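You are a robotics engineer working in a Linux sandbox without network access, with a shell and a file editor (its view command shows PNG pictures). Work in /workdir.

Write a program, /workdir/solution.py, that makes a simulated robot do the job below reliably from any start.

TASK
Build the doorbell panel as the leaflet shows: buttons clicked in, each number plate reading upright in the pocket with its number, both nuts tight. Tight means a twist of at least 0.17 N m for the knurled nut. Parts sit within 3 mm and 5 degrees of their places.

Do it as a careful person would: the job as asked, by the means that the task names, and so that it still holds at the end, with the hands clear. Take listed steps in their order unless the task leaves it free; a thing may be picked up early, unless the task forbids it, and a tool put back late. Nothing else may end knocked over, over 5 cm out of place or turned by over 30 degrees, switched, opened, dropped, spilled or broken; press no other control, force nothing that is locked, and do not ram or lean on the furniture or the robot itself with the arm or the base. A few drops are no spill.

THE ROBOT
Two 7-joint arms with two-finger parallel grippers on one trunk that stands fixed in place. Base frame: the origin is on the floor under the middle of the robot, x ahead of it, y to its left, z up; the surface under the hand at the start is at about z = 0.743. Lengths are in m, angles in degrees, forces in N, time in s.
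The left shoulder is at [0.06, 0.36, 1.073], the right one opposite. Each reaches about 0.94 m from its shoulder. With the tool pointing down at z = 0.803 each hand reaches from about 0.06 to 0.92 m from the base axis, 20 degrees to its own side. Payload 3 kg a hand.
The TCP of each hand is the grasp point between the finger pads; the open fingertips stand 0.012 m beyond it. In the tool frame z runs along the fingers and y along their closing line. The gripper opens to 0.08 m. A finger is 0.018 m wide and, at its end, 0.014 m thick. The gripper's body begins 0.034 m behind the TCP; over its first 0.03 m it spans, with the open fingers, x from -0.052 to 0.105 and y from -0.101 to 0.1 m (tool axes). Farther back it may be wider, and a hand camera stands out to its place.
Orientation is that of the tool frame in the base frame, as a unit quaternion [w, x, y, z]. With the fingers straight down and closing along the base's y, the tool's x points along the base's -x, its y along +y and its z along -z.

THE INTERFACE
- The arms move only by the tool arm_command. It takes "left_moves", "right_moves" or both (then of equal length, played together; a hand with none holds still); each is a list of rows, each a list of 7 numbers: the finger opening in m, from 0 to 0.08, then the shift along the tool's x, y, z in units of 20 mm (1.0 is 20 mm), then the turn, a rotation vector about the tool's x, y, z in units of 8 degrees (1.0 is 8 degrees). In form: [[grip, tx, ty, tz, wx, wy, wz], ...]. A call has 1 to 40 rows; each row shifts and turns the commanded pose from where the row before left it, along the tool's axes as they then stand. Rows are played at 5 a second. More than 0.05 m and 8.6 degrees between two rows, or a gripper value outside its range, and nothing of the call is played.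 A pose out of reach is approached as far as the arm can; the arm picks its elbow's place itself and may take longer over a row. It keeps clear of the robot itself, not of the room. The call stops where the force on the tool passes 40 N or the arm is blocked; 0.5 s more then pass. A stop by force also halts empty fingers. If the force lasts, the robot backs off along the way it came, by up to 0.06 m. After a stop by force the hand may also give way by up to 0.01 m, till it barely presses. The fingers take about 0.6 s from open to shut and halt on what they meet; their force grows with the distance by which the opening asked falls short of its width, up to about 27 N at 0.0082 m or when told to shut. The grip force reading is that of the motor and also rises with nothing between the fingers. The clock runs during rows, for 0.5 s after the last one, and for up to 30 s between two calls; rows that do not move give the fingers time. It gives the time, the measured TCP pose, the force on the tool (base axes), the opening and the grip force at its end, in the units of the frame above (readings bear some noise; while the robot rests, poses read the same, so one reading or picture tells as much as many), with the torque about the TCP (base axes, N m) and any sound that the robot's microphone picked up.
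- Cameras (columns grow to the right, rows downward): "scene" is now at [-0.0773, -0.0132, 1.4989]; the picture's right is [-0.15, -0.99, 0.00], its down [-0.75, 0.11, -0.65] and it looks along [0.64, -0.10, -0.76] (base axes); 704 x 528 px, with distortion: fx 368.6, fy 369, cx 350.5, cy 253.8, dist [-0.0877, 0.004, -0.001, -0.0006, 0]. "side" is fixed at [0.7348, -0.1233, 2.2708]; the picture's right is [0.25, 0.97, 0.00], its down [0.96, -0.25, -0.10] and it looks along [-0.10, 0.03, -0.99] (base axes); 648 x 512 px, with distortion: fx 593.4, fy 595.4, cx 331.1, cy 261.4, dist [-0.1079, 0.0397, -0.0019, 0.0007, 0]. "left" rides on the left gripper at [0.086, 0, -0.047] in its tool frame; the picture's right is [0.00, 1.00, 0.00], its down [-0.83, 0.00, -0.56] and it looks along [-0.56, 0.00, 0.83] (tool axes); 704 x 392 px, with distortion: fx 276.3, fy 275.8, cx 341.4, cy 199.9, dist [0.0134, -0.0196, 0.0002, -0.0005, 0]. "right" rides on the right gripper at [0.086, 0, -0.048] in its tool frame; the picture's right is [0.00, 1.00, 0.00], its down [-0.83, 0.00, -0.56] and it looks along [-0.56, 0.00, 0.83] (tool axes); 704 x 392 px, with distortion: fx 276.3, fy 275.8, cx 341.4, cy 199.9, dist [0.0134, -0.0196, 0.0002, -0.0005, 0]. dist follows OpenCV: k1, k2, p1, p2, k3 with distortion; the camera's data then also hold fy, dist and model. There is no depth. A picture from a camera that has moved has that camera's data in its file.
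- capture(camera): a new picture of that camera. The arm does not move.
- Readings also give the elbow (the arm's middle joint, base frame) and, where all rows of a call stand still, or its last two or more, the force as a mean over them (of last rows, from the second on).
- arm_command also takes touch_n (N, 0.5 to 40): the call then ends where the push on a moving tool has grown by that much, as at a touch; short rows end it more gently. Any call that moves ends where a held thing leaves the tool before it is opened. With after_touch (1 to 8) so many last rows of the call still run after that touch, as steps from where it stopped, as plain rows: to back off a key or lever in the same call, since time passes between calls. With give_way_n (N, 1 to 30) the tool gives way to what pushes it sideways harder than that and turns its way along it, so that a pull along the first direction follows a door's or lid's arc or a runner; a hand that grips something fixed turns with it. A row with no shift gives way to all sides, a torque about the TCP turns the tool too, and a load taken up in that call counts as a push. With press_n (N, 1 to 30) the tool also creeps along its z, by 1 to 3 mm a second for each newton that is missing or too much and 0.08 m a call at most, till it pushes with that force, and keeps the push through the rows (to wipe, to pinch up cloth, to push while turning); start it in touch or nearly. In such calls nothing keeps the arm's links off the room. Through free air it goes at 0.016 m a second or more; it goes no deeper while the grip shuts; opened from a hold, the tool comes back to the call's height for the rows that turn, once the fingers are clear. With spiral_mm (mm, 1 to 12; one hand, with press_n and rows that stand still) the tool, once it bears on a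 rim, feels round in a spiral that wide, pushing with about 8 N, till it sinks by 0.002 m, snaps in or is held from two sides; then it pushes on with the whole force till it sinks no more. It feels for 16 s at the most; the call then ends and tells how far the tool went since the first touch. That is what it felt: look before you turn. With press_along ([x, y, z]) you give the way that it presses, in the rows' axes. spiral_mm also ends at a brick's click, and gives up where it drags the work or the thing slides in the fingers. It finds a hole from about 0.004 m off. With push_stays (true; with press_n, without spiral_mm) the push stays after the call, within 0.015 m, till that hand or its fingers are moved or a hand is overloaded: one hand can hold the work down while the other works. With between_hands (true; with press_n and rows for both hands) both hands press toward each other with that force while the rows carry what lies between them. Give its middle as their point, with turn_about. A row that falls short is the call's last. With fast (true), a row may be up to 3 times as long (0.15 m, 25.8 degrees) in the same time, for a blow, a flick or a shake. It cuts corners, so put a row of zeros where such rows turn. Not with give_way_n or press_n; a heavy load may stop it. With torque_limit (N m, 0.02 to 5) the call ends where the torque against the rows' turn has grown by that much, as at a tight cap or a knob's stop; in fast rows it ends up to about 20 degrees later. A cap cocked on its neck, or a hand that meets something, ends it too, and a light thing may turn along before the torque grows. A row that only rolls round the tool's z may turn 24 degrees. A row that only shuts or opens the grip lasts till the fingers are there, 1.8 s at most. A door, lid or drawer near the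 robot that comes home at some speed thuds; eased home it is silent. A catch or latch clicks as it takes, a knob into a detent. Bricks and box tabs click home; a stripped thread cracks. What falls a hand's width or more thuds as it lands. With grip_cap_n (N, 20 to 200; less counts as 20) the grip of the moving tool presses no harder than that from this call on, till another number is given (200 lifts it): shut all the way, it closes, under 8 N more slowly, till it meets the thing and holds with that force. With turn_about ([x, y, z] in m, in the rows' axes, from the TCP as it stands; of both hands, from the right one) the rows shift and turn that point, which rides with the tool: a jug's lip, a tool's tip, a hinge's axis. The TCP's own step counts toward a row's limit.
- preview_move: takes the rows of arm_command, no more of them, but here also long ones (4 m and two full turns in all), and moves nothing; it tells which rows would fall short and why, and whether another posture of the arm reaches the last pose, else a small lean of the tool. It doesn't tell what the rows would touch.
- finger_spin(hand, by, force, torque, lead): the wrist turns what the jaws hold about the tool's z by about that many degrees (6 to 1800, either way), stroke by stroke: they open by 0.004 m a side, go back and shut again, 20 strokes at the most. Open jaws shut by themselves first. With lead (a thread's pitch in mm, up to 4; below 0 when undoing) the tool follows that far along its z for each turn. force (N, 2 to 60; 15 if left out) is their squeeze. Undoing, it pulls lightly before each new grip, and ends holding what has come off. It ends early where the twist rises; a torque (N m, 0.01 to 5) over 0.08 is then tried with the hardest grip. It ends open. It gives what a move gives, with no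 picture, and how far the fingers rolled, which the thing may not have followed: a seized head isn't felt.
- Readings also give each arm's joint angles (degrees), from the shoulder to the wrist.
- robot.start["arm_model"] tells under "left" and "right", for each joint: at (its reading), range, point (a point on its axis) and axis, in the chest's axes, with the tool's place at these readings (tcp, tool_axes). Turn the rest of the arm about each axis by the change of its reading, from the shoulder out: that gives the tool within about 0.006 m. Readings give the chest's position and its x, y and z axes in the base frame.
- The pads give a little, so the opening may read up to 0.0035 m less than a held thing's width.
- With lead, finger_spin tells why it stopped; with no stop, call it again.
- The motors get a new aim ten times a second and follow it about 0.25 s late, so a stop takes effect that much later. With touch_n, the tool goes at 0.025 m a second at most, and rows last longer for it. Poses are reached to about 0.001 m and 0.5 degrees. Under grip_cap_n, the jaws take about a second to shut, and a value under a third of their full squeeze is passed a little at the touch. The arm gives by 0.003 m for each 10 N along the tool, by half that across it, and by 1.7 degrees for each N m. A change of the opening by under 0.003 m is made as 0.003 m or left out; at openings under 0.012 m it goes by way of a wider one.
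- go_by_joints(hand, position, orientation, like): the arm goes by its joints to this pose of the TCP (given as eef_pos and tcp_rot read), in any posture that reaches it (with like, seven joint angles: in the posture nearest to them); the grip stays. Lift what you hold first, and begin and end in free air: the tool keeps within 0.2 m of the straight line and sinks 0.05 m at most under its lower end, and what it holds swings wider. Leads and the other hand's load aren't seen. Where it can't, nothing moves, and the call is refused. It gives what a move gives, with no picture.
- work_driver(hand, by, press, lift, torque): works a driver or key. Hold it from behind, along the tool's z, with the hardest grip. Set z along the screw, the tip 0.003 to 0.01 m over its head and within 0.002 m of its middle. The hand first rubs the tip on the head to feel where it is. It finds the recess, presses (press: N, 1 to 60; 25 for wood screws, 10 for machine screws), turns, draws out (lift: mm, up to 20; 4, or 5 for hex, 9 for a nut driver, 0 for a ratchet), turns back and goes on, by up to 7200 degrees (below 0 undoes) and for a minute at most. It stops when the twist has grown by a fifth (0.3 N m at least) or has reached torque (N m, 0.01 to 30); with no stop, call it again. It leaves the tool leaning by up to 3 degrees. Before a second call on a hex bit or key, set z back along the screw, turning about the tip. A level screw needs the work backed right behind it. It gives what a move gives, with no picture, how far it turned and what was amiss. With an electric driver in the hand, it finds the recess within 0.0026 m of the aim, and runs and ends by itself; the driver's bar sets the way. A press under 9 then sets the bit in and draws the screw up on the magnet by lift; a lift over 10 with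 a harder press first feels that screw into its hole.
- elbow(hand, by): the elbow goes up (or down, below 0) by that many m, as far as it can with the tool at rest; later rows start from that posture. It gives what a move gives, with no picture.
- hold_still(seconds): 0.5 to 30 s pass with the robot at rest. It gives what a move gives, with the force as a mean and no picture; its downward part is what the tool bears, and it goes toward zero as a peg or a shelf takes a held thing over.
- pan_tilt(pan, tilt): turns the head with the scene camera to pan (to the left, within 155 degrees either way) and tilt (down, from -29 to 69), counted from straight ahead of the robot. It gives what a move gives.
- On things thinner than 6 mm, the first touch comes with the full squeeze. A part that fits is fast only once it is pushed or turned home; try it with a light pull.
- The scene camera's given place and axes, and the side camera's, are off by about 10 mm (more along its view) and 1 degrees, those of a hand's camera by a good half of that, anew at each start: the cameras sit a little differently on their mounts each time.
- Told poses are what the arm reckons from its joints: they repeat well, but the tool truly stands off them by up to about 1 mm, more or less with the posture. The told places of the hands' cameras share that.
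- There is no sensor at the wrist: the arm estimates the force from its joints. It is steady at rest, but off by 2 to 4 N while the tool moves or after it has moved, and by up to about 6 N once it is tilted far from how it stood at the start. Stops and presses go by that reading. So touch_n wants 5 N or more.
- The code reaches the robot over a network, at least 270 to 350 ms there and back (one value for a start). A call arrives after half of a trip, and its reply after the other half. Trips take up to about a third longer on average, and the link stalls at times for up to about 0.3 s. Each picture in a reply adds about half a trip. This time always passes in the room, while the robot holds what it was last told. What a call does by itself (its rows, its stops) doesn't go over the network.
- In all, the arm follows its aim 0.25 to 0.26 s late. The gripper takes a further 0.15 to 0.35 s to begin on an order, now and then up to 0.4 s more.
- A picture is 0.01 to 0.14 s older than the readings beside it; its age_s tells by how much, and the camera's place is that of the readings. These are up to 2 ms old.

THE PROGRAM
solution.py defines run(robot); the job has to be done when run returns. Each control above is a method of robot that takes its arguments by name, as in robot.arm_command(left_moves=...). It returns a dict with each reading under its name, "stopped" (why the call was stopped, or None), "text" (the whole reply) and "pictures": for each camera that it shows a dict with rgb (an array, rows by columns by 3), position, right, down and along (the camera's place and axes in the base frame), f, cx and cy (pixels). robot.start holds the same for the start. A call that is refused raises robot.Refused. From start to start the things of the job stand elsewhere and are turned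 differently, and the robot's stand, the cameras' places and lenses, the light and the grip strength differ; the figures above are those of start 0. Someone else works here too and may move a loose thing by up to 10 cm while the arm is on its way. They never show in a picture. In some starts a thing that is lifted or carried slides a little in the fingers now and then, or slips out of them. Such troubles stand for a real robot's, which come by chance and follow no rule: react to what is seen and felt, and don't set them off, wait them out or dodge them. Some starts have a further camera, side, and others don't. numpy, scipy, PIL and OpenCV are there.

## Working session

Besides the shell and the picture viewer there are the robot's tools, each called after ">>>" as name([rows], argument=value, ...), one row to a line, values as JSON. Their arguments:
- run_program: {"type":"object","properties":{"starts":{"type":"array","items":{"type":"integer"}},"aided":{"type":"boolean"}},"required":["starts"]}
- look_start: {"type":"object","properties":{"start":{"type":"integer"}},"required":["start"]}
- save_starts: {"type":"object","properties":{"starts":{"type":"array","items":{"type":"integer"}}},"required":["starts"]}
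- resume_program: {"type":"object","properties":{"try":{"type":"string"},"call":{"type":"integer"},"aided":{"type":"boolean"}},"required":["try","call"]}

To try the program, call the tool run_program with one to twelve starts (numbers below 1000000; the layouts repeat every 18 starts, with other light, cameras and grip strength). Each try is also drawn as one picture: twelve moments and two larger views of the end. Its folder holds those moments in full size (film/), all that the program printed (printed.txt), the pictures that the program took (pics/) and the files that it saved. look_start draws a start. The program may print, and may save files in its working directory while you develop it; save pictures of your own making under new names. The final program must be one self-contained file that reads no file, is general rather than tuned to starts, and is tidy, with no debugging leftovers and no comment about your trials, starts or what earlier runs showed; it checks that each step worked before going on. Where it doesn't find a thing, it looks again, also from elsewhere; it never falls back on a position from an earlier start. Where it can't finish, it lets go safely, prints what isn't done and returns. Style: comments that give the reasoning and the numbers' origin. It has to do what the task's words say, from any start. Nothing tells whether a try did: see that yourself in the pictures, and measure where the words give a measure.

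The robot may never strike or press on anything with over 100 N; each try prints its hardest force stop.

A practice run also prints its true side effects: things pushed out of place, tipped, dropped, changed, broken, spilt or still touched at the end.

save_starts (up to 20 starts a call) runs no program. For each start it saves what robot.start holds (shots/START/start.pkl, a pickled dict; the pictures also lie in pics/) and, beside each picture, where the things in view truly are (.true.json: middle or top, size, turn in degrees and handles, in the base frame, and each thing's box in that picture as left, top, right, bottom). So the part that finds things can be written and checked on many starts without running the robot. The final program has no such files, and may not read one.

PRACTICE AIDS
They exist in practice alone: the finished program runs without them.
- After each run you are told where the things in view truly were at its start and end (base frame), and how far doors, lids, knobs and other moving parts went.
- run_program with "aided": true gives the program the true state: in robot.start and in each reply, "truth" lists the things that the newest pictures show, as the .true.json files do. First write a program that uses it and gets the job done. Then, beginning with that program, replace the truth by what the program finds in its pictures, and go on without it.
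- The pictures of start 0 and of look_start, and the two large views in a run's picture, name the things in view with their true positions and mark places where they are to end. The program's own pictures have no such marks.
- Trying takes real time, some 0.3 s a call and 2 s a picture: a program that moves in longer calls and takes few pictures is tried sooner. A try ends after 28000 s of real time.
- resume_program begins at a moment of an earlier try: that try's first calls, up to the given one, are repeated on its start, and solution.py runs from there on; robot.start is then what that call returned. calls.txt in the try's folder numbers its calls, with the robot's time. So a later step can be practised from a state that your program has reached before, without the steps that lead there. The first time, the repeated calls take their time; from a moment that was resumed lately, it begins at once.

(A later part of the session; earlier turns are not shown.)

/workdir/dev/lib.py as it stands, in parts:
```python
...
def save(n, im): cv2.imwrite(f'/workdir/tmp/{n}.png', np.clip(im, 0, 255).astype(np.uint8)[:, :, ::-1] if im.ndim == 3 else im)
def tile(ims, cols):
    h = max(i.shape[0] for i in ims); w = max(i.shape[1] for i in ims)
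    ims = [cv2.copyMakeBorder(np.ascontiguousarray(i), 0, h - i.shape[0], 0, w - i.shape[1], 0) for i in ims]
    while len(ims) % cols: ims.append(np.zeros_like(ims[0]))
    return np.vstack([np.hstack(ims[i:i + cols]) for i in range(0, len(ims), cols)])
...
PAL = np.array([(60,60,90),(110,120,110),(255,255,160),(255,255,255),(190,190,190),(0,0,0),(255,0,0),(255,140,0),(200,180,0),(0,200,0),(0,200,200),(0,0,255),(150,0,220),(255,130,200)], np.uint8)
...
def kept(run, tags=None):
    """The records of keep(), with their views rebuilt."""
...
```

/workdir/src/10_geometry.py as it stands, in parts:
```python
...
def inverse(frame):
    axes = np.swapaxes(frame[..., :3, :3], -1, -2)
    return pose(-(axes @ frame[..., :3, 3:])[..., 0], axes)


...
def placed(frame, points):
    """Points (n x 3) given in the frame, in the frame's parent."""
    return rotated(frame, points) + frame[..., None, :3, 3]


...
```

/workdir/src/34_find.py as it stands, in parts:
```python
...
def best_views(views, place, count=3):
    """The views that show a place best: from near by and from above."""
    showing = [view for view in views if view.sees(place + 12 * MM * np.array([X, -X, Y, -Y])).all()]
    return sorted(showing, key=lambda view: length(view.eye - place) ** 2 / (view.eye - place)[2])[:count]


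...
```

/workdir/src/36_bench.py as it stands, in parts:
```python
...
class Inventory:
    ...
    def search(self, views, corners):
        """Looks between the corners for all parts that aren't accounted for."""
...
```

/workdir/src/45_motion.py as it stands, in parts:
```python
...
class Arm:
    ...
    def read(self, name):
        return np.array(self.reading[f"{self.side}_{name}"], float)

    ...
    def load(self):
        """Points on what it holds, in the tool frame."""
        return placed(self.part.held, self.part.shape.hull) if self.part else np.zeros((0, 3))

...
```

```bash
cd /workdir && cat src/40_arm.py src/45_motion.py src/25_calibration.py
```

```text
# ======================================================================================
# The room and the arms
# ======================================================================================

# Furniture as boxes (low corner, high corner). The walls and the letter boxes (with their
# knobs) stand 8 mm and more proud of where the pictures put them.
FURNITURE = [
    ((*BENCH[0], BENCH_Z - 0.06), (*BENCH[1], BENCH_Z)),
    ((*MAT[0], BENCH_Z - 0.01), (*MAT[1], MAT_Z)),
    ((*-PANEL_HALF, MAT_Z - 0.01), (*PANEL_HALF, 0.0)),
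    ((0.410, 0.200, BENCH_Z), (0.610, 0.450, BENCH_Z + 0.04)),  # two cloths
    ((-0.480, 0.320, BENCH_Z), (-0.180, 0.515, BENCH_Z + 0.08)),
    ((0.558, -0.348, 0.135), (1.0, 0.230, 0.750)),  # letter boxes
    ((0.546, 0.045, 0.180), (1.0, 0.090, 0.620)),  # their two columns of knobs
    ((0.546, -0.222, 0.180), (1.0, -0.177, 0.620)),
    ((0.740, -2.0, -1.0), (1.5, 1.0, 2.0)),  # right wall
    ((-1.5, -2.0, -1.0), (-0.610, 1.0, 2.0)),  # left wall
    ((-1.5, -2.0, -1.0), (-0.585, -0.290, 2.0)),  # its door frame
    ((-1.5, -0.600, 0.200), (-0.540, -0.360, 0.360)),  # the door's handle
    ((-1.5, -0.290, 0.420), (-0.570, 0.100, 0.800)),  # switches on the left wall
    ((-1.0, 0.180, 0.580), (1.0, 1.0, 2.0)),  # shelf
] + [((*stud - 3 * MM, -0.01), (*stud + 3 * MM, STUD_TOP)) for stud in STUDS]

LEAFLET_SIZE = np.array([0.400, 0.290])
LEAFLET_LEAN = 20  # back from upright


class Room:
    """What the arms must keep clear of, apart from the parts."""

    def __init__(self):
        # Till it has been seen, the leaflet is taken to fill all the space behind the tape.
        self.leaflet = None
        self.margin = 40 * MM  # for travel; it shrinks once the panel is measured

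    def clearance(self, points):
        nearest = np.full(points.shape[:-1], 1.0)
        flat = points.reshape(-1, 3)
        first, last = flat.min(0) - 0.15, flat.max(0) + 0.15
        for low, high in FURNITURE:
            if np.all(last > low) and np.all(first < high):
                nearest = np.minimum(nearest, box_distance(points, low, high))
        width, height = LEAFLET_SIZE
        frame, half = self.leaflet, width / 2 + 10 * MM
        if frame is None:
            frame, half = shift(y=TAPE[1, 1]) @ turn(X, -LEAFLET_LEAN), 0.35
        local = placed(inverse(frame), points)
        return np.minimum(nearest, box_distance(local, (-half, -8 * MM, -0.05),
                                                (half, 0.15, height + 10 * MM)))


def finger_points(gap):
    """Points (tool frame) on the pads and the lower stems, close enough to catch a stud."""
    x, y, z = grid(np.linspace(-1, 1, 4) * FINGER_HALF_WIDTH,
                   np.linspace(0.1 * MM, FINGER_THICKNESS, 3), [TIP, 3 * MM, -6 * MM])
    stem_x, back = grid(np.linspace(-1, 1, 3) * 10 * MM, [0.4, 1.0])
    x, z = np.r_[x, stem_x], np.r_[z, -6 * MM - 22 * MM * back]
    y = np.r_[y, 16 * MM + 12 * MM * back] + gap / 2
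    return np.r_[np.c_[x, y, z], np.c_[x, -y, z]]


def hand_spheres():
    """Spheres (x, y, z, radius in the tool frame) that cover gripper, camera and wrist."""
    body = [(x, y, z, 0.014) for x in (-0.020, 0.020) for y in np.linspace(-0.09, 0.09, 9)
            for z in (-0.046, -0.072, -0.098)]
    bulge = [(-0.043, y, -0.043, 0.012) for y in np.linspace(-0.09, 0.09, 7)]
    camera = [(x, y, z, 0.012) for x in (0.075, 0.095) for y in (-0.014, 0.014)
              for z in (-0.043, -0.066)] + [(0.060, 0, -0.085, 0.018)]
    wrist = [(0, 0, z, 0.050) for z in (-0.135, -0.170, -0.207, -0.245)]
    return np.array(body + bulge + camera + wrist + [(-0.060, 0, -0.125, 0.032)])


HAND_SPHERES = hand_spheres()
STRAIGHT_ELBOW = 27  # the fourth joint's reading at full reach


class Kinematics:
    """One arm's joints, after the robot's own description of them. Base frame."""

    def __init__(self, start, side):
        model = start["arm_model"][side]
        chest = pose(start["chest position"], np.array(start["chest axes"]).T)
        self.at, self.limits = np.array(model["at"]), np.array(model["range"]) + [4, -4]
        self.limits[3, 0] = STRAIGHT_ELBOW + 3
        self.points = placed(chest, model["point"])
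        self.axes = unit(rotated(chest, model["axis"]))
        tool_axes = Rotation.from_matrix(np.array(model["tool_axes"]).T).as_matrix()
        self.tool = chest @ pose(model["tcp"], tool_axes)
        self.twists = np.zeros((7, 4, 4))
        self.twists[:, :3, :3] = np.cross(np.eye(3), self.axes[:, None])
        self.twists[:, :3, 3] = np.cross(self.points, self.axes)
        # Spheres on the links: the joint they follow, the centre, the radius. The forearm
        # meets the wrist 0.08 m to one side; both sides are covered.
        upper, elbow, wrist = self.points[2], self.points[3], self.points[4]
        inward = self.axes[5] * (1 if side == "right" else -1)
        self.links = ([(2, upper, 0.07), (4, wrist, 0.058), (4, wrist + 0.08 * inward, 0.055)]
                      + [(3, elbow + s * self.axes[3], 0.065) for s in (-0.055, 0.055)]
                      + [(4, wrist + s * (elbow - wrist) + 0.04 * inward, 0.075) for s in (0.3, 0.6)])

    def chain(self, joints):
        """How each link has moved from the described posture: 7 poses for each posture."""
        angles = np.radians(joints - self.at)[..., None, None]
        steps = np.eye(4) + np.sin(angles) * self.twists + (1 - np.cos(angles)) * (self.twists @ self.twists)
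        for i in range(1, 7):
            steps[..., i, :, :] = steps[..., i - 1, :, :] @ steps[..., i, :, :]
        return steps

    def forward(self, joints):
        """The tool's pose and its Jacobian (6 x 7, for radians)."""
        chain = self.chain(joints)
        tool = chain[..., 6, :, :] @ self.tool
        axes = np.einsum("...jab,jb->...ja", chain[..., :3, :3], self.axes)
        points = np.einsum("...jab,jb->...ja", chain[..., :3, :3], self.points) + chain[..., :3, 3]
        levers = np.cross(axes, tool[..., None, :3, 3] - points)
        return tool, np.swapaxes(np.concatenate([levers, axes], -1), -1, -2)

    def approach(self, joints, goals, moving, rounds):
        """Damped Newton steps of some joints toward the goals: the joints, and which got there."""
        joints = joints.copy()
        for _ in range(rounds):
            tool, jacobian = self.forward(joints)
            spin = 0.5 * np.cross(tool[:, :3, :3], goals[:, :3, :3], axis=1).sum(2)
            error = np.concatenate([goals[:, :3, 3] - tool[:, :3, 3], spin], 1)
            across = np.swapaxes(jacobian[:, :, moving], 1, 2)
            normal = across @ jacobian[:, :, moving] + 1e-4 * np.eye(len(moving))
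            step = np.degrees(np.linalg.solve(normal, across @ error[..., None])[..., 0])
            joints[:, moving] += step / np.maximum(1, np.abs(step).max(1, keepdims=True) / 25)
        return joints, length(error) < 1e-3

    def slack(self, joints):
        """How far the joints stay inside their working range."""
        return np.minimum(joints - self.limits[:, 0], self.limits[:, 1] - joints).min(-1)

    def solve(self, goals, tuck=0.0):
        """Joint angles for a stack of tool poses, and which of them are in reach.

        The third joint is set by tuck: at zero the elbow is up, else it leans to one side.
        """
        out = goals[:, :3, 3] - 0.2 * goals[:, :3, 2] - self.points[0]
        joints = np.tile([0.0, 10, -tuck, 115, 0, 55, 0], (len(goals), 1))
        joints[:, 0] = np.degrees(np.arctan2(out[:, 1], out[:, 0])) * self.axes[0, 2] + tuck
        local = inverse(self.forward(joints)[0]) @ goals
        roll = np.arctan2(local[:, 1, 0] - local[:, 0, 1], local[:, 0, 0] + local[:, 1, 1])
        joints[:, 6] = np.degrees(roll) * np.sign(self.axes[6] @ self.tool[:3, 2])
        joints, there = self.approach(joints, goals, [0, 1, 3, 4, 5, 6], 14)
        middle = self.limits.mean(1)
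        joints = middle + wrapped(joints - middle)
        # Straight moves of the tool get neither to a flipped wrist nor out of a tightly folded elbow.
        return joints, there & (self.slack(joints) > 3) & (np.abs(joints[:, 4]) < 85) & (joints[:, 3] < 164)

    def follow(self, joints, poses):
        """The joint angles along a path, and where it is in reach.

        The robot moves its joints as little as it can, so its posture depends on the way.
        """
        postures, there = [joints[None]], []
        for goal in poses:
            posture, reached = self.approach(postures[-1], goal[None], list(range(7)), 4)
            postures.append(posture)
            there.append(reached[0] and self.slack(posture[0]) > min(0, self.slack(joints) - 6))
        return np.concatenate(postures[1:]), np.array(there)

    def spheres(self, joints):
        """Centres and radii of spheres that cover the arm and the hand without its fingers."""
        chain = self.chain(joints)
        links = [placed(chain[..., joint, :, :], centre[None]) for joint, centre, _ in self.links]
        hand = placed(chain[..., 6, :, :] @ self.tool, HAND_SPHERES[:, :3])
        return (np.concatenate(links + [hand], -2),
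                np.r_[[radius for _, _, radius in self.links], HAND_SPHERES[:, 3]])


def heading(tool):
    """The yaw that aim() would have been given for this pose."""
    local = tool @ inverse(DOWN)
    return np.degrees(np.arctan2(local[..., 1, 0] - local[..., 0, 1], local[..., 0, 0] + local[..., 1, 1]))


def blend(start, goal, share, spin=0.0):
    """Poses on the straight way from start to goal, which turns by spin about the vertical."""
    share = np.asarray(share, float)
    lean = rotation_vector(inverse(start) @ turn(Z, -spin) @ goal)
    poses = turn(Z, spin * share) @ start @ turn(lean, np.degrees(share))
    poses[..., :3, 3] = start[:3, 3] + share[..., None] * (goal[:3, 3] - start[:3, 3])
    return poses


def steps(start, goal, speed, spin=0.0):
    """The way from start to goal as one pose for each row."""
    lean = apart(turn(Z, spin) @ start, goal)[1]
    rows = max(apart(start, goal)[0] / (speed * ROW_TIME), (abs(spin) + lean) / ROW_TURN)
    rows = int(np.ceil(rows - 1e-3))
    return blend(start, goal, np.arange(1, rows + 1) / rows, spin) if rows else np.zeros((0, 4, 4))


def through(poses):
    return np.concatenate([steps(a, b, CARRY_SPEED) for a, b in zip(poses, poses[1:])])


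ROW_TIME, ROW_TURN, MOST_ROWS = 0.2, 8.4, 40
FREE_SPEED, CARRY_SPEED, CLOSE_SPEED = 0.22, 0.14, 0.05  # m/s
CRUISE = 45 * MM  # the lowest point of a travelling hand: above all that stands on the panel
HOP = -6 * MM  # the same for a short way beside the panel: above the loose parts
TUCK = 40  # degrees of the third joint that take the elbow away from the walls
CAMERA = np.array([0.086, 0, -0.047])  # in the tool frame
SIGHT = unit(np.array([-0.42, 0, 0.907]))  # toward the middle of the picture's part without fingers


class Arm:
    """One arm with its hand camera. Its methods take and give poses in the panel's frame."""

    def __init__(self, robot, side, room, panel):
        self.robot, self.side, self.room = robot, side, room
        self.kinematics = Kinematics(robot.start, side)
        self.calibration = Calibration(panel)
        self.reading = robot.start
        self.commanded = self.told  # base frame
        self.mount = inverse(self.told) @ View(robot.start["pictures"][side]).told
        self.grip = OPEN
        self.part = None  # what it holds
        self.sounds = []  # what was heard while it moved
        self.other = None
        self.ready = False  # till it is calibrated
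        self.rest = None  # the posture in which it waits while the other arm works

    # ---- Readings ----

    def read(self, name):
        return np.array(self.reading[f"{self.side}_{name}"], float)

    @property
    def told(self):
        return pose(self.read("eef_pos"), Rotation.from_quat(np.roll(self.read("tcp_rot"), -1)).as_matrix())

    @property
    def panel(self):
        return self.calibration.panel

    @property
    def tool(self):
        return inverse(self.panel) @ self.told

    @property
    def aimed(self):
        return inverse(self.panel) @ self.commanded

    @property
    def shoulder(self):
        return placed(inverse(self.panel), self.kinematics.points)[0]

    @property
    def load(self):
        """Points on what it holds, in the tool frame."""
        return placed(self.part.held, self.part.shape.hull) if self.part else np.zeros((0, 3))

    def look(self):
        view = View(self.robot.capture(camera=self.side)["pictures"][self.side])
        view.told_tool, view.gap = view.told @ inverse(self.mount), float(self.read("finger_gap"))
        self.calibration.apply(view)
        return view

    # ---- Planning ----

    def easy_heading(self, place):
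        """The tool's heading at a place that leaves the wrist in the middle of its range."""
        out = place - self.shoulder
        return np.degrees(np.arctan2(-out[..., 0], out[..., 1]))

    def strain(self, places):
        """How far the places lie outside the ring in which the arm is neither folded nor stretched."""
        radius = length((places - self.shoulder)[..., :2])
        return np.abs(radius - np.clip(radius, 0.42, 0.72)) * self.ready

    def spheres(self, joints):
        centres, radii = self.kinematics.spheres(joints)
        return placed(inverse(self.panel), centres), radii

    def room_around(self, joints, reached, berth=0.04):
        """How far each posture keeps from the room, the resting other arm and full reach; -1 beyond it."""
        result = np.full(len(joints), -1.0)
        if reached.any():
            centres, radii = self.spheres(joints[reached])
            nearest = self.room.clearance(centres)
            if self.other.rest is not None:
                others, sizes = self.other.spheres(self.other.rest)
                large = sizes > 0.02  # grown by the berth, these cover the other gripper too
                nearest = np.minimum(nearest, (length(centres[:, :, None] - others[large]) - sizes[large]).min(2) - berth)
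            spare_reach = 0.045 * MM * (joints[reached, 3] - STRAIGHT_ELBOW) ** 2
            result[reached] = np.minimum((nearest - radii).min(1), spare_reach)
        return result

    def leeway(self, goals):
        """The room around the arm at each pose, with the elbow tucked in where that helps."""
        result = self.room_around(*self.kinematics.solve(self.panel @ goals), 0.08)
        for tuck in (TUCK, -TUCK):
            tight = (result > -0.08) & (result < 0.03)
            if tight.any():
                tucked = self.room_around(*self.kinematics.solve(self.panel @ goals[tight], tuck), 0.08)
                result[tight] = np.maximum(result[tight], tucked)
        return result

    def first_fit(self, goals, costs, margin):
        """The cheapest of the poses that the arm reaches with that much leeway, or None."""
        for chunk in np.array_split(np.argsort(costs), len(goals) // 120 + 1):
            good = chunk[self.leeway(goals[chunk]) > margin] if len(chunk) else []
            if len(good):
                return goals[good[0]]
        return None

    def lowest(self, tools):
        """Height of the lowest point of the hand and its load."""
        tips = placed(tools, np.r_[finger_points(self.read("finger_gap")), self.load])[..., 2]
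        body = placed(tools, HAND_SPHERES[:, :3])[..., 2] - HAND_SPHERES[:, 3]
        return np.minimum(tips.min(-1), body.min(-1))

    def viewpoint(self, target, distance, yaw=0.0, pitch=25.0, roll=0.0):
        """The reachable pose that comes nearest to this way of looking at the target."""
        farther, turned, pitched, rolled = grid([1, 1.25, 1.6], np.arange(-80, 81, 20),
                                                np.arange(-60, 31, 10), np.arange(-45, 46, 15))
        goals = (aim(target, yaw + turned, pitch + pitched, roll + rolled)
                 @ pose(-CAMERA - distance * farther[:, None] * SIGHT))
        costs = ((farther - 1) / 0.4) ** 2 + (turned / 40) ** 2 + (pitched / 25) ** 2 + (rolled / 25) ** 2
        high = (self.lowest(goals) > 0.03) & (goals[:, 2, 2] < -0.6)
        return self.first_fit(goals[high], costs[high], self.room.margin)

    def way_up(self, tool):
        """Three poses that lead up to cruising height, first out from under what hangs above."""
        low, high = (shift(z=max(0.0, height - self.lowest(tool))) @ tool for height in (HOP, CRUISE))
        inward = shift(-np.sign(tool[0, 3]) * np.array([0, 0.025, 0.05, 0.08]))
        *leeways, here = self.leeway(np.array([*(inward @ high), tool]))
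        inward = inward[np.argmax(np.array(leeways) >= min(here - MM, self.room.margin))]
        return [low, inward @ low, inward @ high]

    def routes(self, goal):
        """Ways to the goal, the shortest first: up, across by way of open space, and down.

        Each is a first leg, a posture to take after it (or None), and a second leg.
        """
        speed = CARRY_SPEED if self.part else FREE_SPEED
        start = self.aimed
        rise, fall = [start, *self.way_up(start)], [goal, *self.way_up(goal)][::-1]
        # The wrist's range is under a full turn, so it decides which way round to go.
        change = self.kinematics.solve(self.panel @ goal[None])[0][0] - self.read("joint angles")
        by_joints = (change[0] + change[2]) * self.kinematics.axes[0, 2] + change[6] * self.kinematics.axes[6, 2]
        likely = by_joints + wrapped(heading(goal) - heading(start) - by_joints)
        hub = np.array([np.clip(self.shoulder[0], -0.2, 0.2), max(self.shoulder[1] + 0.4, -0.3), 0.12])
        hub[1] = max(hub[1], -0.12) if self.part else hub[1]  # a load stays over the bench
        detours = (0, 0), (0.25, 1), (0.5, 0), (0.55, 1), (0.85, 0.2), (1, 1)
        for spin, (pull, sideways) in itertools.product((likely, likely - np.copysign(360, likely)), detours):
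            near, far = (blend(end, aim(hub + (1 - sideways) * (end[:3, 3] - hub) * X, heading(end)), pull)
                         for end in (rise[-1], fall[0]))
            up, across = np.concatenate([through(rise), steps(rise[-1], near, speed)]), steps(near, far, speed, spin)
            down = np.concatenate([steps(far, fall[0], speed), through(fall), goal[None]])
            yield np.concatenate([up, across]), None, down
            for tuck in (0, TUCK, -TUCK):
                postures, reached = self.kinematics.solve(self.panel @ np.array([far, near]), tuck)
                if reached[0]:
                    yield np.concatenate([up, across]), postures[0], down
                if reached[1]:
                    yield up, postures[1], np.concatenate([across, down])

    def route(self, goal, onward, drift):
        """The first way that is clear, together with the poses that are to follow it."""
        joints = self.read("joint angles")
        here = self.room_around(joints[None], np.array([True]))[0]
        there = self.leeway(np.array([goal, *onward])).min()
        best = -np.inf, None
        for first, posture, second in self.routes(goal):
            early = self.kinematics.follow(joints, self.panel @ np.array([self.aimed, *first]))
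            late = self.kinematics.follow(early[0][-1] if posture is None else posture,
                                          self.panel @ np.array([*second, *onward]))
            # Near its ends a way can't be roomier than they are.
            spare = min(self.room_around(*early).min() - min(self.room.margin, here - MM, there - MM),
                        self.room_around(*late).min() - min(self.room.margin, max(there - MM, 3 * MM)))
            aloft = np.concatenate([first, second])
            aloft = aloft[self.lowest(aloft) > CRUISE - MM]
            if self.part and len(aloft):
                spare = min(spare, self.room.clearance(placed(aloft, self.load)).min() - 15 * MM)
            if spare > best[0]: why = (here, there, spare, early, late) #dev
            drifted = posture is None and abs(late[0][-1, 2]) > drift
            if spare >= 0 and not drifted:
                return first, posture, second
            if spare > best[0]:
                best = spare, (first, posture, second)
        if best[0] < -max(min(self.room.margin, here, there) - 2 * MM, MM):
            log('NOWAY here %.3f there %.3f spare %.3f' % why[:3], culprit(self, *why[3]), '|', culprit(self, *why[4]), 'from', self.aimed[:3, 3], 'to', goal[:3, 3], joints.round(), [self.kinematics.solve(self.panel @ goal[None], t)[0][0].round() for t in (0, TUCK, -TUCK)], heading(self.aimed), heading(goal)) #dev
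            raise Trouble(f"the {self.side} arm finds no clear way")
        return best[1]

    # ---- Moving ----

    def call(self, control, **arguments):
        """Runs a control after which the commanded pose is the measured one. Returns why it was stopped."""
        self.reading = getattr(self.robot, control)(**arguments)
        self.commanded = self.told
        self.sounds += re.findall("snap|pop", str(self.reading.get("heard")))
        if self.part:
            self.part.frame = self.tool @ self.part.held
            if self.read("finger_gap") < 8 * MM or "left the tool" in (self.reading["stopped"] or ""):
                lost, self.part = self.part, None
                raise Trouble(f"the {lost.shape.name} slipped out of the fingers")
        return self.reading["stopped"]

    def send(self, rows, **options):
        return self.call("arm_command", **{f"{self.side}_moves": [[self.grip, *map(float, row)] for row in rows]}, **options)

    def play(self, poses, **options):
        """Moves through the poses, one to a row. Returns why it was stopped, or None."""
        for first in range(0, len(poses), MOST_ROWS - 1):
            # Rows are relative, so the first one makes up for what the last call was off by.
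            chunk = np.array([self.told, self.commanded, *(self.panel @ poses[first:first + MOST_ROWS - 1])])
            moves = inverse(chunk[:-1]) @ chunk[1:]
            stop = self.send(np.c_[moves[:, :3, 3] / (20 * MM), np.degrees(rotation_vector(moves)) / 8], **options)
            if stop:
                return stop
            distance, angle = apart(self.told, chunk[-1])
            if distance > 6 * MM or angle > 2.5:
                return "it fell short"
            self.commanded = chunk[-1]
        return None

    def glide(self, goal, speed=CLOSE_SPEED, **options):
        """Goes straight to the goal. Returns why it was stopped, or None."""
        return self.play(np.concatenate([steps(self.aimed, goal, speed), goal[None]]), **options)

        self.grip, aimed = float(np.clip(opening, 0, OPEN)), self.commanded
        if not self.send(np.zeros((1, 6))):
            self.commanded = aimed

    def rise(self, height, **options):
        goal = shift(z=height) @ self.aimed
        # A finger that grazes a fitted part can stop the first try.
        return self.glide(goal, **options) and (bool(options) or self.glide(goal))

    def take_posture(self, joints):
        """Swings the elbow while the tool stays where it is."""
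        goal = self.commanded
        quaternion = np.roll(Rotation.from_matrix(goal[:3, :3]).as_quat(), 1)
        try:
            return self.call("go_by_joints", hand=self.side, position=goal[:3, 3].tolist(),
                             orientation=quaternion.tolist(), like=joints.tolist())
        except self.robot.Refused as refusal:
            return str(refusal)

    def go(self, goal, *onward):
        """Goes to the goal through free air, in a posture that also suits the onward poses."""
        # The elbow is put back up once it has drifted, since the calibration holds best there.
        for drift in (30 if onward else TUCK + 15, 90, 90):
            if self.read("joint angles")[3] < STRAIGHT_ELBOW + 4:  # from there it could bend the wrong way
                self.commanded = pose(0.012 * unit(self.kinematics.points[0] - self.told[:3, 3])) @ self.told
                self.take_posture(self.kinematics.solve(self.commanded[None])[0][0])
            first, posture, second = self.route(goal, onward, drift)
            if posture is None:
                stop = self.play(np.concatenate([first, second]))
            else:
                stop = self.play(first) or self.take_posture(posture) or self.play(second)
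            if not stop:
                return
        raise Trouble(f"the {self.side} arm didn't get there: {stop}")

    def travel(self, goal, *onward):
        self.other.park()
        self.go(goal, *onward)

    def choose_rest(self):
        """A posture drawn back to the arm's own side, as far as the walls allow."""
        outward = 1 if self.side == "left" else -1
        swing, radius = grid(np.arange(-50, 46, 5), [0.34, 0.40])
        goals = (pose(self.kinematics.points[0]) @ turn(Z, outward * swing - 90)
                 @ aim(np.c_[0 * radius, radius, 0 * radius - 0.05]))
        joints, reached = self.kinematics.solve(goals)
        room = self.room_around(joints, reached)
        best = np.argmin(100 * radius - swing + 3000 * np.maximum(0.06 - room, 0))
        self.rest = joints[best] if room[best] > 0.02 else self.read("joint angles")

    def park(self):
        goal = self.kinematics.forward(self.rest)[0]
        if apart(self.told, goal)[0] > 0.03:
            self.go(inverse(self.panel) @ goal)
class Sighting:
    """The marks of the panel that one hand picture shows."""

    def __init__(self, view, panel):
        self.view = view
        self.numbers, self.digits = find_digits(view, panel)
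        self.rim, self.rim_pixels, self.rim_normals = find_outline(view, panel)

    def misses(self):
        """In pixels, for the camera as the view now has it."""
        digits = self.view.project(DIGITS[self.numbers]) - self.digits
        rim = np.sum((self.view.project(self.rim) - self.rim_pixels) * self.rim_normals, 1)
        return np.r_[digits.ravel(), 0.5 * rim]


class Calibration:
    """Where the panel stands as one arm reckons, and how its camera sits on the mount."""

    # What each value may be off by: the panel's place and turn (it lies level), and the
    # camera's place and turn (after the robot's description).
    SPREAD = np.r_[[0.05] * 3, np.radians([0.05, 0.05, 10]), [5 * MM, 5 * MM, 10 * MM], np.radians([0.7] * 3)]
    PIXEL_NOISE = 0.4

    def __init__(self, panel):
        self.seed = self.panel = panel
        self.values = np.zeros(len(self.SPREAD))
        self.sightings = []
        self.cast = np.zeros(2)

    def apply(self, view):
        view.camera = inverse(self.panel) @ view.told @ nudged(np.eye(4), self.values[6:])
        view.tool, view.cast = inverse(self.panel) @ view.told_tool, self.cast

    def misses(self, scaled):
        self.values = scaled * self.SPREAD
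        self.panel = nudged(self.seed, self.values[:6])
        for sighting in self.sightings:
            self.apply(sighting.view)
        return np.concatenate([scaled] + [each.misses() / self.PIXEL_NOISE for each in self.sightings])

    def solve(self):
        self.misses(least_squares(self.misses, self.values / self.SPREAD, loss="soft_l1").x)

    def add(self, view):
        """Takes in one more picture; tells whether it shows the panel."""
        reach, yaws = (0.2, [0]) if self.sightings else (0.25, np.arange(-9, 9.1, 1.5))
        panel = match_panel(view, np.eye(4), reach, yaws, 2 * MM)[1]
        earlier = self.sightings
        # The second pass finds the marks anew, from where the first one expects them.
        for guess in (panel, np.eye(4)):
            sighting = Sighting(view, guess)
            self.sightings = earlier + [sighting]
            self.solve()
        if len(sighting.numbers) >= 4 and np.median(np.abs(sighting.misses())) < 1:
            self.cast = colour_cast([each.view for each in self.sightings])
            return True
        self.sightings = earlier
        self.solve()
        return False
```

```bash
cd /workdir && python3 dev/report.py 020 023 024 025 | cut -c1-420
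```

```text
020_start1 snaps 7  |0 !speaker isn't in fingers@87 spshort>[ spshort>[ !speaker doesn't go into its place@113 |1 spshort>[-0.2027 |2 spshort>[ |7 !button isn't in fingers@296 spshort>[ |9 REFUSED go_by_joints it foun@370 |18 spshort>[ spin1010 !nut doesn't run down@605 !nut isn't in fingers@638 spin1130 |19 spshort>[2.66 spin1060 !nut doesn't run down@736 !fingers met something on their way to nut@750 spshort>[5.623
020_start4 snaps 8  |0 spshort>[ |4 spshort>[ |5 spshort>[-0.3102 |11 spshort>[ |12 spshort>[ |17 spshort>[-0.4802 |18 spshort>[ spin1010 !nut doesn't run down@529 spshort>[ spshort>[ !nut doesn't go into its place@548 !fingers met something on their way to nut@564 !nut isn't where it was@573 !fingers met something on their way to nut@580 !fingers met something on their way to nut@588 !fingers met something on their 
020_start7 snaps 8  |0 spshort>[ |2 spshort>[-0.7619 |9 !fingers met something on their way to plate 1@279 !fingers met something on their way to plate 1@287 spshort>[-0.4507 |10 spshort>[ |11 spshort>[ |12 F40@369 spshort>[ |13 spshort>[ |14 F40@413 spshort>[-0.0329 |15 spshort>[-0.3289 |16 spshort>[-0.0387 |17 spshort>[-0.5397 spshort>[-1.3553 |18 !fingers met something on their way to nut@515 spshort>[ spin1020 !n
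020_start12 snaps 8  |1 !button has been moved@101 gone button [-0.2175  0.1114@106 |5 spshort>[1.1521 |8 !fingers met something on their way to button@266 |9 !fingers met something on their way to plate 1@297 spshort>[1.0412 |17 spshort>[0.9832 |18 spshort>[0.1735 spin1140 !nut doesn't run down@549 spshort>[3.2899 spshort>[6.8524 !nut doesn't go into its place@570 spshort>[1.0387 spshort>[2.0765 !nut doesn't go into
023_start0 snaps 8  |10 F40@345 |15 slip-0.5 |16 !plate 8 has been moved@534 |18 slip0.0 spin1070 spin1070 TW+39 |19 spin1080 spin1080 TW+56
023_start2 snaps 8  |3 F40@147 |5 F40@186 |9 slip0.5 |18 spin1060 spin1060 TW+60 |19 spin1080 spin1080 TW+13
023_start3 snaps 8  |18 spin1060 spin1060 TW+70 |19 spin1070 spin1070 TW+32
023_start5 snaps 8  |0 !speaker has been moved@78 !speaker isn't where it was@83 |2 F40@146 |10 slip0.5 |11 slip0.5 sp1.5>0.1 |12 P(0.5,0.5,0.0) |17 slip0.0 |18 spin1060 spin1060 TW+45 |19 spin1070 spin1070 TW+12
023_start6 snaps 8  |3 F40@190 |10 slip-0.5 |12 slip-0.5 |14 slip0.0 |15 slip-0.5 |17 slip0.5 sp1.5>4.8 sp3.5>-1.1 |18 P(-0.5,1.8,0.6) spin1050 spin1050 TW+76 |19 slip-0.5 sp1.5>-0.8 spin1070 spin1070 TW+43
023_start8 snaps 8  |2 F40@127 |4 !button has been moved@157 !button isn't where it was@162 |17 slip0.5 sp1.5>-1.7 |18 P(-0.4,0.5,0.2) slip0.0 sp1.5>-0.5 spin1050 spin1050 TW+58 |19 P(-0.8,0.1,0.3) slip5.5 spin1070 spin1070 TW+25
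023_start10 snaps 8  |13 !plate 5 slipped out of fingers@418 |18 spin1060 spin1060 TW+40 |19 spin1070 spin1070 TW+36
023_start13 snaps 9  |-1 look_at the left arm didn't @38 |6 HEARD pop@227 |7 P(0.1,-0.4,-0.3) slip0.0 |17 slip0.0 F40@549 sp1.5>-1.6 |18 P(-0.6,0.6,-0.6) spin1080 spin1080 TW+23 |19 spin1090 spin1090 TW+35
023_start14 snaps 8  |0 slip-0.5 |7 !button slipped out of fingers@221 |8 !button slipped out of fingers@290 |17 slip2.0 sp1.5>6.6 sp3.5>-6.3 HEARD pop@523 |18 P(2.3,-0.1,0.2) slip0.0 sp1.5>-0.2 spin1050 spin1050 TW-80 spin1050 TW+7 |19 P(2.5,-0.8,0.5) slip-0.5 sp1.5>-1.7 spin1070 spin1070 TW+29
023_start15 snaps 8  |0 !speaker slipped out of fingers@99 |10 !fingers didn't close on plate 2@326 !plate 2 isn't where it was@331 |13 !plate 5 slipped out of fingers@437 !plate 5 slipped out of fingers@573
023_start16 snaps 8  |2 slip-0.5 |12 !plate 4 has been moved@423 !plate 4 isn't where it was@428 |17 slip0.0 |18 slip0.5 sp1.5>-0.8 spin545 spin684 spin0 spin685 TW-80 spin1050 TW-80 spin103 TW+7 |19 P(3.8,1.4,1.7) spin1160 spin1042 TW+4
023_start17 snaps 8  |1 slip-0.5 sp1.5>-0.7 |2 P(0.1,0.3,-0.0) |3 slip-0.5 |11 slip-1.5 |12 slip-0.5 sp1.5>-0.1 |13 P(0.3,0.7,-0.1) |14 slip-0.5 |18 spin1070 spin1070 TW+34 |19 spin1080 spin1080 TW+15
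025_start1 snaps 8  |0 !speaker slipped out of fingers@83 slip6.5 |11 slip0.0 |14 !plate 6 slipped out of fingers@418 |17 slip-0.5 slip3.5 |18 spin1070 spin1060 TW+55 |19 spin1070 spin1070 TW+27
025_start9 snaps 8  |10 !plate 2 has been moved@317 !plate 2 isn't where it was@322 |17 slip0.0 slip0.5 |18 spin1170 spin1051 TW+15 |19 spin1150 spin1071 TW+2
025_start11 snaps 8  |2 !button slipped out of fingers@119 !button has been moved@131 !button isn't where it was@136 |5 slip0.0 |13 NOWAY here 0.023 there 0.004@386 !right arm finds no clear way@386 NOWAY here 0.046 there 0.004@390 !right arm finds no clear way@390 NOWAY here 0.018 there 0.004@394 !right arm finds no clear way@394 NOWAY here 0.024 there 0.004@398 !right arm finds no clear way@398 NOWAY here 0.046 the
025_start15 snaps 8  |3 slip0.0 |13 !plate 5 has been moved@397 !plate 5 isn't where it was@402 |17 slip1.0 |18 spin1170 spin1064 TW+4 |19 spin1060 spin1060 TW+53
025_start22 snaps 7  |0 !speaker has been moved@79 !speaker isn't where it was@84 |8 !button slipped out of fingers@256
025_start24 snaps 8  |8 !button has been moved@321 !button isn't where it was@326 |13 slip-0.5 sp1.5>-0.5 |14 P(0.3,0.5,-0.0) slip0.0 sp1.5>-0.2 |15 P(0.1,0.4,0.0) |16 slip0.0 |17 slip0.0 |18 spin1050 spin1050 TW+79 |19 !nut has been moved@623 spin1070 spin1070 TW+34
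025_start25 snaps 8  |13 slip-1.5 |17 slip0.0 |18 spin1060 spin1060 TW+32 |19 spin1080 spin1080 TW+23
025_start30 snaps 8  |1 slip-0.5 |2 F40@129 !button doesn't sit in its place@137 P(-0.2,-0.1,-0.0) |17 slip0.5 F40@478 |18 spin1170 spin1170 TW+1 |19 !nut slipped out of fingers@546 spin1080 spin1080 TW+34
025_start32 snaps 8  |17 slip0.0 slip0.0 |18 spin1180 spin1180 TW+7 |19 spin1070 spin1070 TW+67
025_start34 snaps 0  |-1 NOWAY here 0.082 there 0.084@44 look_at the right arm finds @44 NOWAY here 0.082 there 0.101@44 look_at the right arm finds @44 NOWAY here 0.082 there 0.097@44 look_at the right arm finds @44 NOWAY here 0.082 there 0.054@44 look_at the right arm finds @44 NOWAY here 0.082 there 0.049@44 look_at the right arm finds @44 NOWAY here 0.082 there 0.051@44 look_at the right arm finds @44 NOWAY here 
025_start40 snaps 8  |0 !speaker has been moved@78 !speaker isn't where it was@83 |4 !button slipped out of fingers@176 |15 NOWAY here 0.078 there 0.020@453 look_at the left arm finds n@453 NOWAY here 0.021 there 0.021@455 look_at the left arm finds n@455 slip0.0 |17 slip4.0 |18 spin1070 spin1070 TW+32 |19 spin1080 spin1080 TW+15
025_start67 snaps 0  |-1 NOWAY here 0.073 there -0.00@45 look_at the left arm finds n@45 NOWAY here 0.073 there -0.00@45 look_at the left arm finds n@45 NOWAY here 0.073 there -0.00@45 look_at the left arm finds n@45 NOWAY here 0.073 there -0.00@45 look_at the left arm finds n@45 NOWAY here 0.073 there -0.00@45 look_at the left arm finds n@45 NOWAY here 0.073 there -0.00@45 look_at the left arm finds n@45 NOWAY here 
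```

```bash
cd /workdir && cat > tmp/a.py <<'EOF'
exec(open('/workdir/dev/lib.py').read())
K = kept('025_start22', ['hunt'])
print(len(K), [len(k['views']) for k in K])
st = pickle.load(open('/workdir/runs/025_start22/state_8.pkl','rb'))
fp = [f for n,f,_ in st['loose'] if n=='face plate'][0]
print(fp)
vs = [v for k in K for v in k['views']]
bv = best_views(vs, fp[:3,3], 4)
save('a', tile([v.rgb for v in bv[:2]] + [PAL[v.label_map] for v in bv[:2]], 2))
EOF
python3 tmp/a.py
```

```text
19 [3, 3, 3, 3, 3, 3, 3, 3, 3, 3, 3, 3, 3, 3, 3, 3, 3, 3, 3]
[[ 1.     0.     0.    -0.308]
 [-0.     1.    -0.    -0.103]
 [-0.     0.     1.    -0.017]
 [ 0.     0.     0.     1.   ]]
```

View /workdir/tmp/a.png

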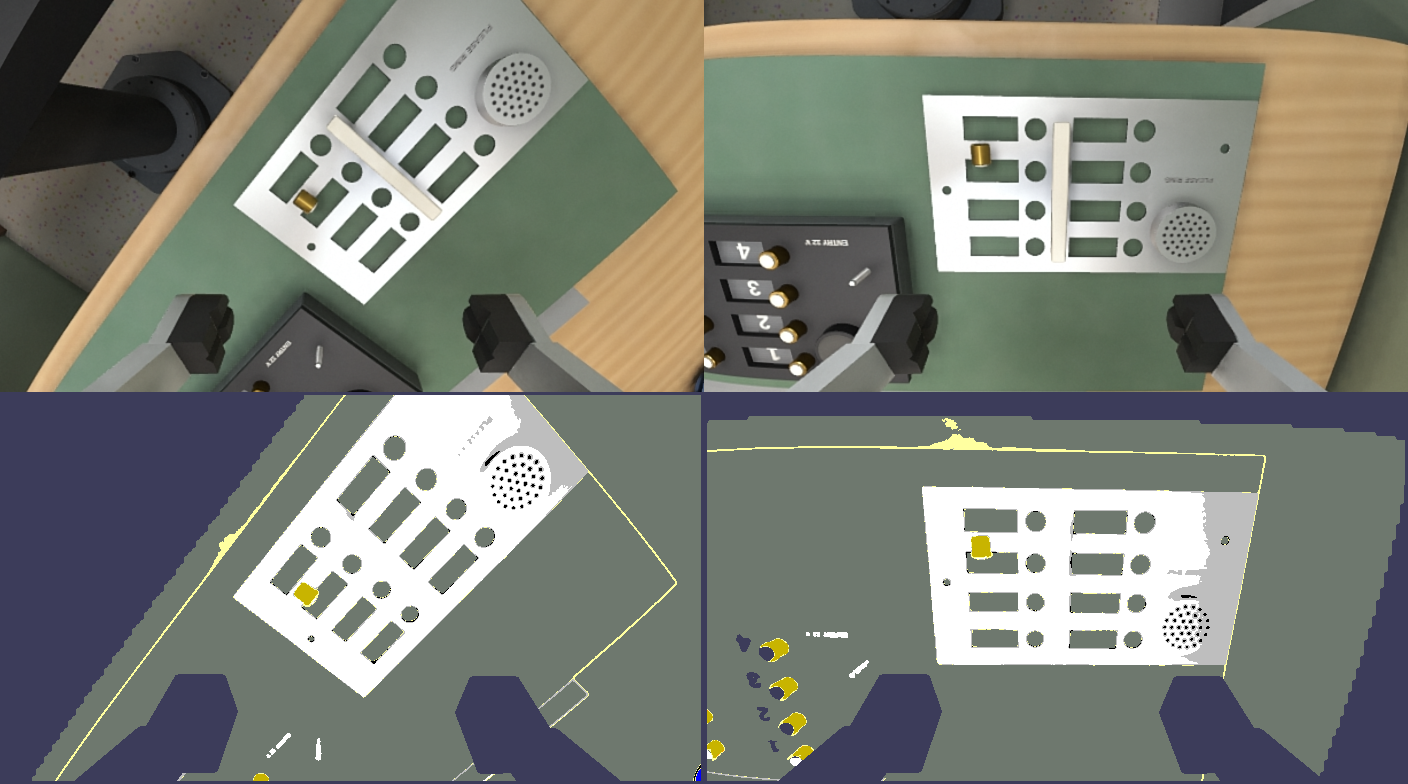

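```bash
cd /workdir && cat > tmp/a.py <<'EOF'
exec(open('/workdir/dev/lib.py').read())
ims=[]
for run in ('025_start1','025_start25','025_start40'):
    v = kept(run, ['final'])[0]['views'][0]
    ims += [v.rgb, PAL[v.label_map]]
save('a', tile(ims, 2))
EOF
python3 tmp/a.py
```

```text
(no output)
```

View /workdir/tmp/a.png

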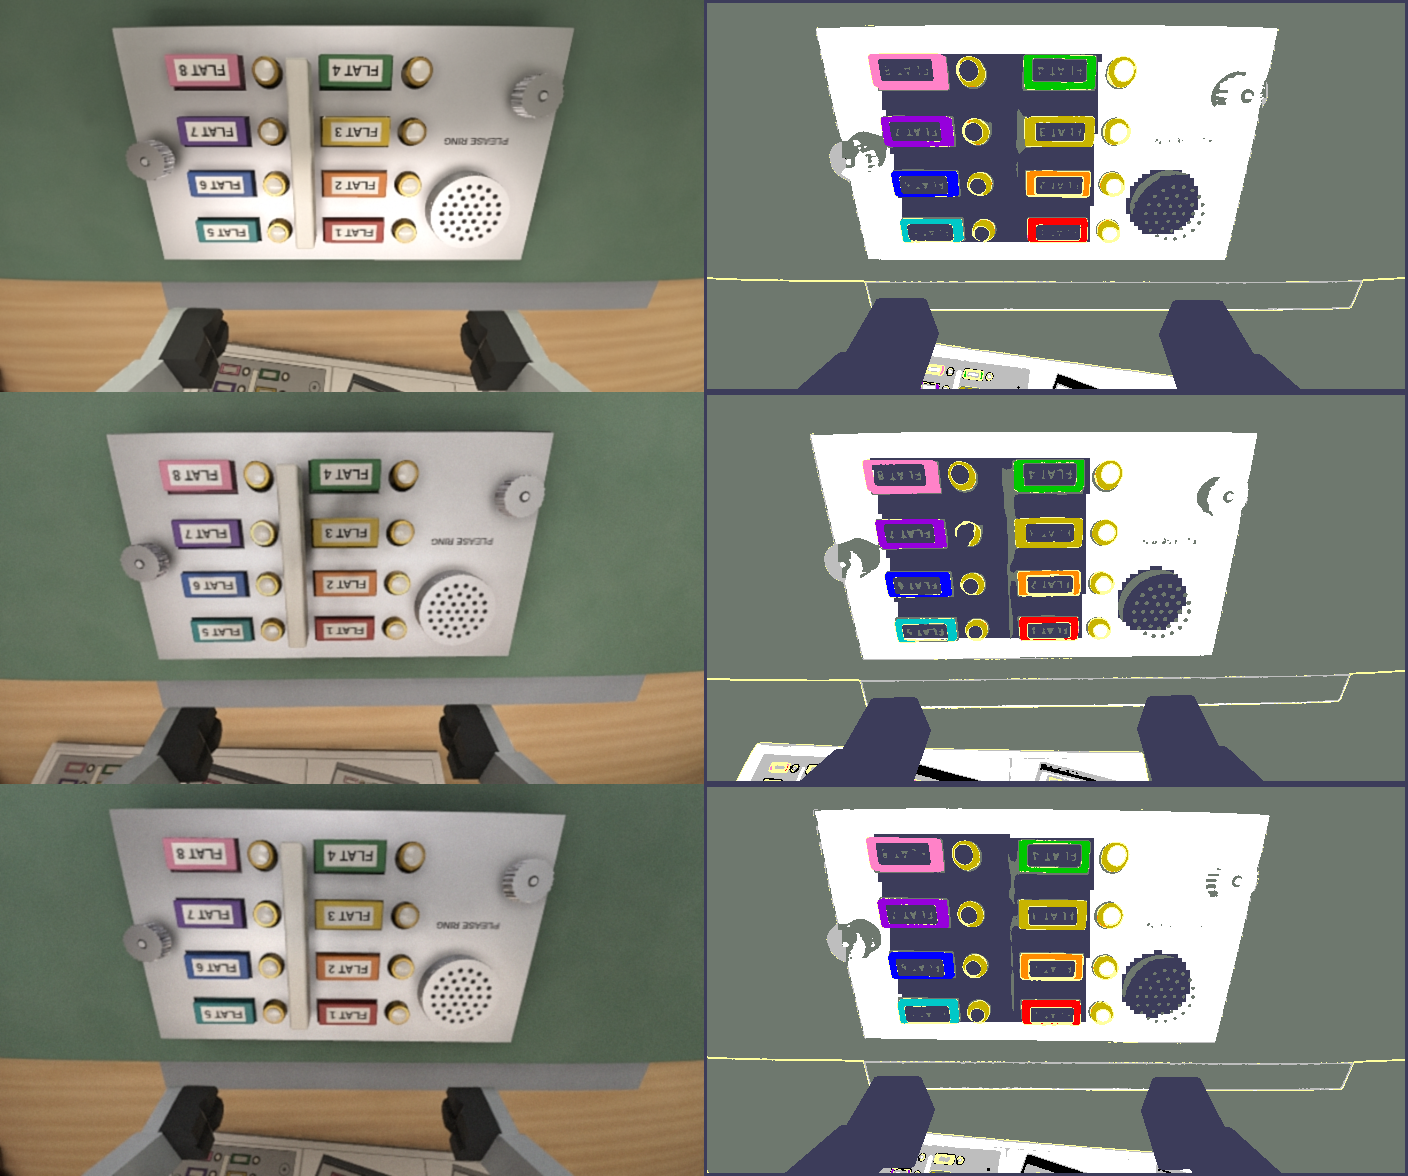

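```bash
cd /workdir && cat > tmp/a.py <<'EOF'
exec(open('/workdir/dev/lib.py').read())
import re
for f in sorted(glob.glob('/workdir/runs/02[3-5]*/trace.txt')):
    run=f.split('/')[-2]
    lines=open(f).read().split('\n')
    idx=[i for i,l in enumerate(lines) if 'slipped out' in l]
    if not idx: continue
    st=pickle.load(open(f'/workdir/runs/{run}/state_0.pkl','rb')); P={a['side']:a['panel'] for a in st['arms']}
    for i in idx:
        def pos(l):
            side='left' if 'left' in l[:60] else 'right'
            p=np.array([float(x) for x in re.findall(r'[-\d.e]+',re.search(r"\} \[([^\]]*)\]",l).group(1))])
            return (placed(inverse(P[side]),p[None])[0]*1000).round(), float(re.match(r'\[\d+ (\d+)s',l).group(1))
        j=i-1
        while 'at grasp' not in lines[j]: j-=1
        a,ta=pos(lines[j+1]); b,tb=pos(lines[i-1])
        print(run,lines[i][-45:-25],'from',a,'lost at',b,'dt',tb-ta)
st=pickle.load(open(f'/workdir/runs/025_start1/state_0.pkl','rb'))
for run in sorted(glob.glob('/workdir/runs/02[35]*/state_0.pkl')):
    st=pickle.load(open(run,'rb'))
    print(run.split('/')[-2],[(n,(f[:2,3]*1000).round().tolist()) for n,f,_ in st['loose'] if n in('nut','speaker','plate 1')])
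EOF
python3 tmp/a.py
```

```text
023_start10 ROUBLE the plate 5 s from [ 207. -159.  -10.] lost at [166. -85.  66.] dt 4.0
023_start14 TROUBLE the button s from [-470.   24.  -23.] lost at [-364.  -17.   62.] dt 4.0
023_start14 TROUBLE the button s from [  21. -171.   -9.] lost at [  26. -151.   65.] dt 4.0
023_start15 ROUBLE the speaker s from [  19. -145.  -10.] lost at [   2. -115.   64.] dt 4.0
023_start15 ROUBLE the plate 5 s from [  20. -171.  -13.] lost at [  45. -145.    2.] dt 5.0
023_start15 ROUBLE the plate 5 s from [  20. -170.  -13.] lost at [  19. -170.    7.] dt 2.0
025_start1 ROUBLE the speaker s from [ 290. -168.  -11.] lost at [ 291. -167.   10.] dt 2.0
025_start1 ROUBLE the plate 6 s from [366.  33. -10.] lost at [145.  21.  64.] dt 5.0
025_start11 TROUBLE the button s from [-295.   64.  -10.] lost at [-199.   47.   66.] dt 4.0
025_start22 TROUBLE the button s from [-526.  109.  -22.] lost at [-182.  -66.   63.] dt 7.0
025_start30 s] TROUBLE the nut s from [ 461. -157.  -19.] lost at [ 412. -156.   24.] dt 5.0
025_start40 TROUBLE the button s from [-319.   61.  -10.] lost at [-248.   31.   65.] dt 4.0
023_start0 [('plate 1', [470.0, -177.0]), ('speaker', [194.0, -106.0]), ('nut', [207.0, -13.0]), ('nut', [343.0, -41.0])]
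023_start10 [('plate 1', [388.0, 73.0]), ('speaker', [281.0, -114.0]), ('nut', [335.0, 72.0]), ('nut', [317.0, 32.0])]
023_start13 [('plate 1', [429.0, 38.0]), ('speaker', [191.0, -161.0]), ('nut', [332.0, 76.0]), ('nut', [372.0, 17.0])]
023_start14 [('plate 1', [309.0, 45.0]), ('speaker', [230.0, -160.0]), ('nut', [299.0, -157.0]), ('nut', [425.0, -146.0])]
023_start15 [('plate 1', [455.0, -50.0]), ('speaker', [323.0, 36.0]), ('nut', [480.0, -183.0]), ('nut', [467.0, 8.0])]
023_start16 [('plate 1', [415.0, 62.0]), ('speaker', [228.0, -163.0]), ('nut', [322.0, -194.0]), ('nut', [419.0, -174.0])]
023_start17 [('plate 1', [367.0, -159.0]), ('speaker', [471.0, -51.0]), ('nut', [253.0, -71.0]), ('nut', [389.0, -0.0])]
023_start2 [('plate 1', [462.0, 15.0]), ('speaker', [222.0, -181.0]), ('nut', [217.0, 30.0]), ('nut', [336.0, -51.0])]
023_start3 [('plate 1', [434.0, 90.0]), ('speaker', [460.0, -88.0]), ('nut', [332.0, -168.0]), ('nut', [422.0, -171.0])]
023_start5 [('plate 1', [341.0, -50.0]), ('speaker', [475.0, -105.0]), ('nut', [279.0, -103.0]), ('nut', [387.0, -27.0])]
023_start6 [('plate 1', [201.0, -170.0]), ('speaker', [300.0, -87.0]), ('nut', [395.0, -163.0]), ('nut', [424.0, 89.0])]
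023_start8 [('plate 1', [407.0, -166.0]), ('speaker', [219.0, -101.0]), ('nut', [262.0, -39.0]), ('nut', [387.0, 4.0])]
025_start1 [('plate 1', [407.0, 107.0]), ('speaker', [290.0, -167.0]), ('nut', [404.0, -69.0]), ('nut', [419.0, 26.0])]
025_start11 [('plate 1', [468.0, -63.0]), ('speaker', [240.0, -145.0]), ('nut', [282.0, -23.0]), ('nut', [314.0, -172.0])]
025_start15 [('plate 1', [456.0, -48.0]), ('speaker', [322.0, 38.0]), ('nut', [482.0, -181.0]), ('nut', [471.0, 15.0])]
025_start22 [('plate 1', [213.0, 51.0]), ('speaker', [205.0, -157.0]), ('nut', [268.0, 60.0]), ('nut', [359.0, -23.0])]
025_start24 [('plate 1', [200.0, -173.0]), ('speaker', [298.0, -92.0]), ('nut', [393.0, -167.0]), ('nut', [425.0, 86.0])]
025_start25 [('plate 1', [330.0, 19.0]), ('speaker', [339.0, -154.0]), ('nut', [396.0, -46.0]), ('nut', [190.0, 111.0])]
025_start30 [('plate 1', [461.0, -30.0]), ('speaker', [197.0, -195.0]), ('nut', [336.0, -188.0]), ('nut', [462.0, -156.0])]
025_start32 [('plate 1', [309.0, 46.0]), ('speaker', [229.0, -159.0]), ('nut', [299.0, -156.0]), ('nut', [425.0, -146.0])]
025_start40 [('plate 1', [213.0, 53.0]), ('speaker', [206.0, -155.0]), ('nut', [359.0, -21.0]), ('nut', [268.0, 62.0])]
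025_start9 [('plate 1', [238.0, 17.0]), ('speaker', [407.0, 1.0]), ('nut', [212.0, -172.0]), ('nut', [387.0, 120.0])]
```

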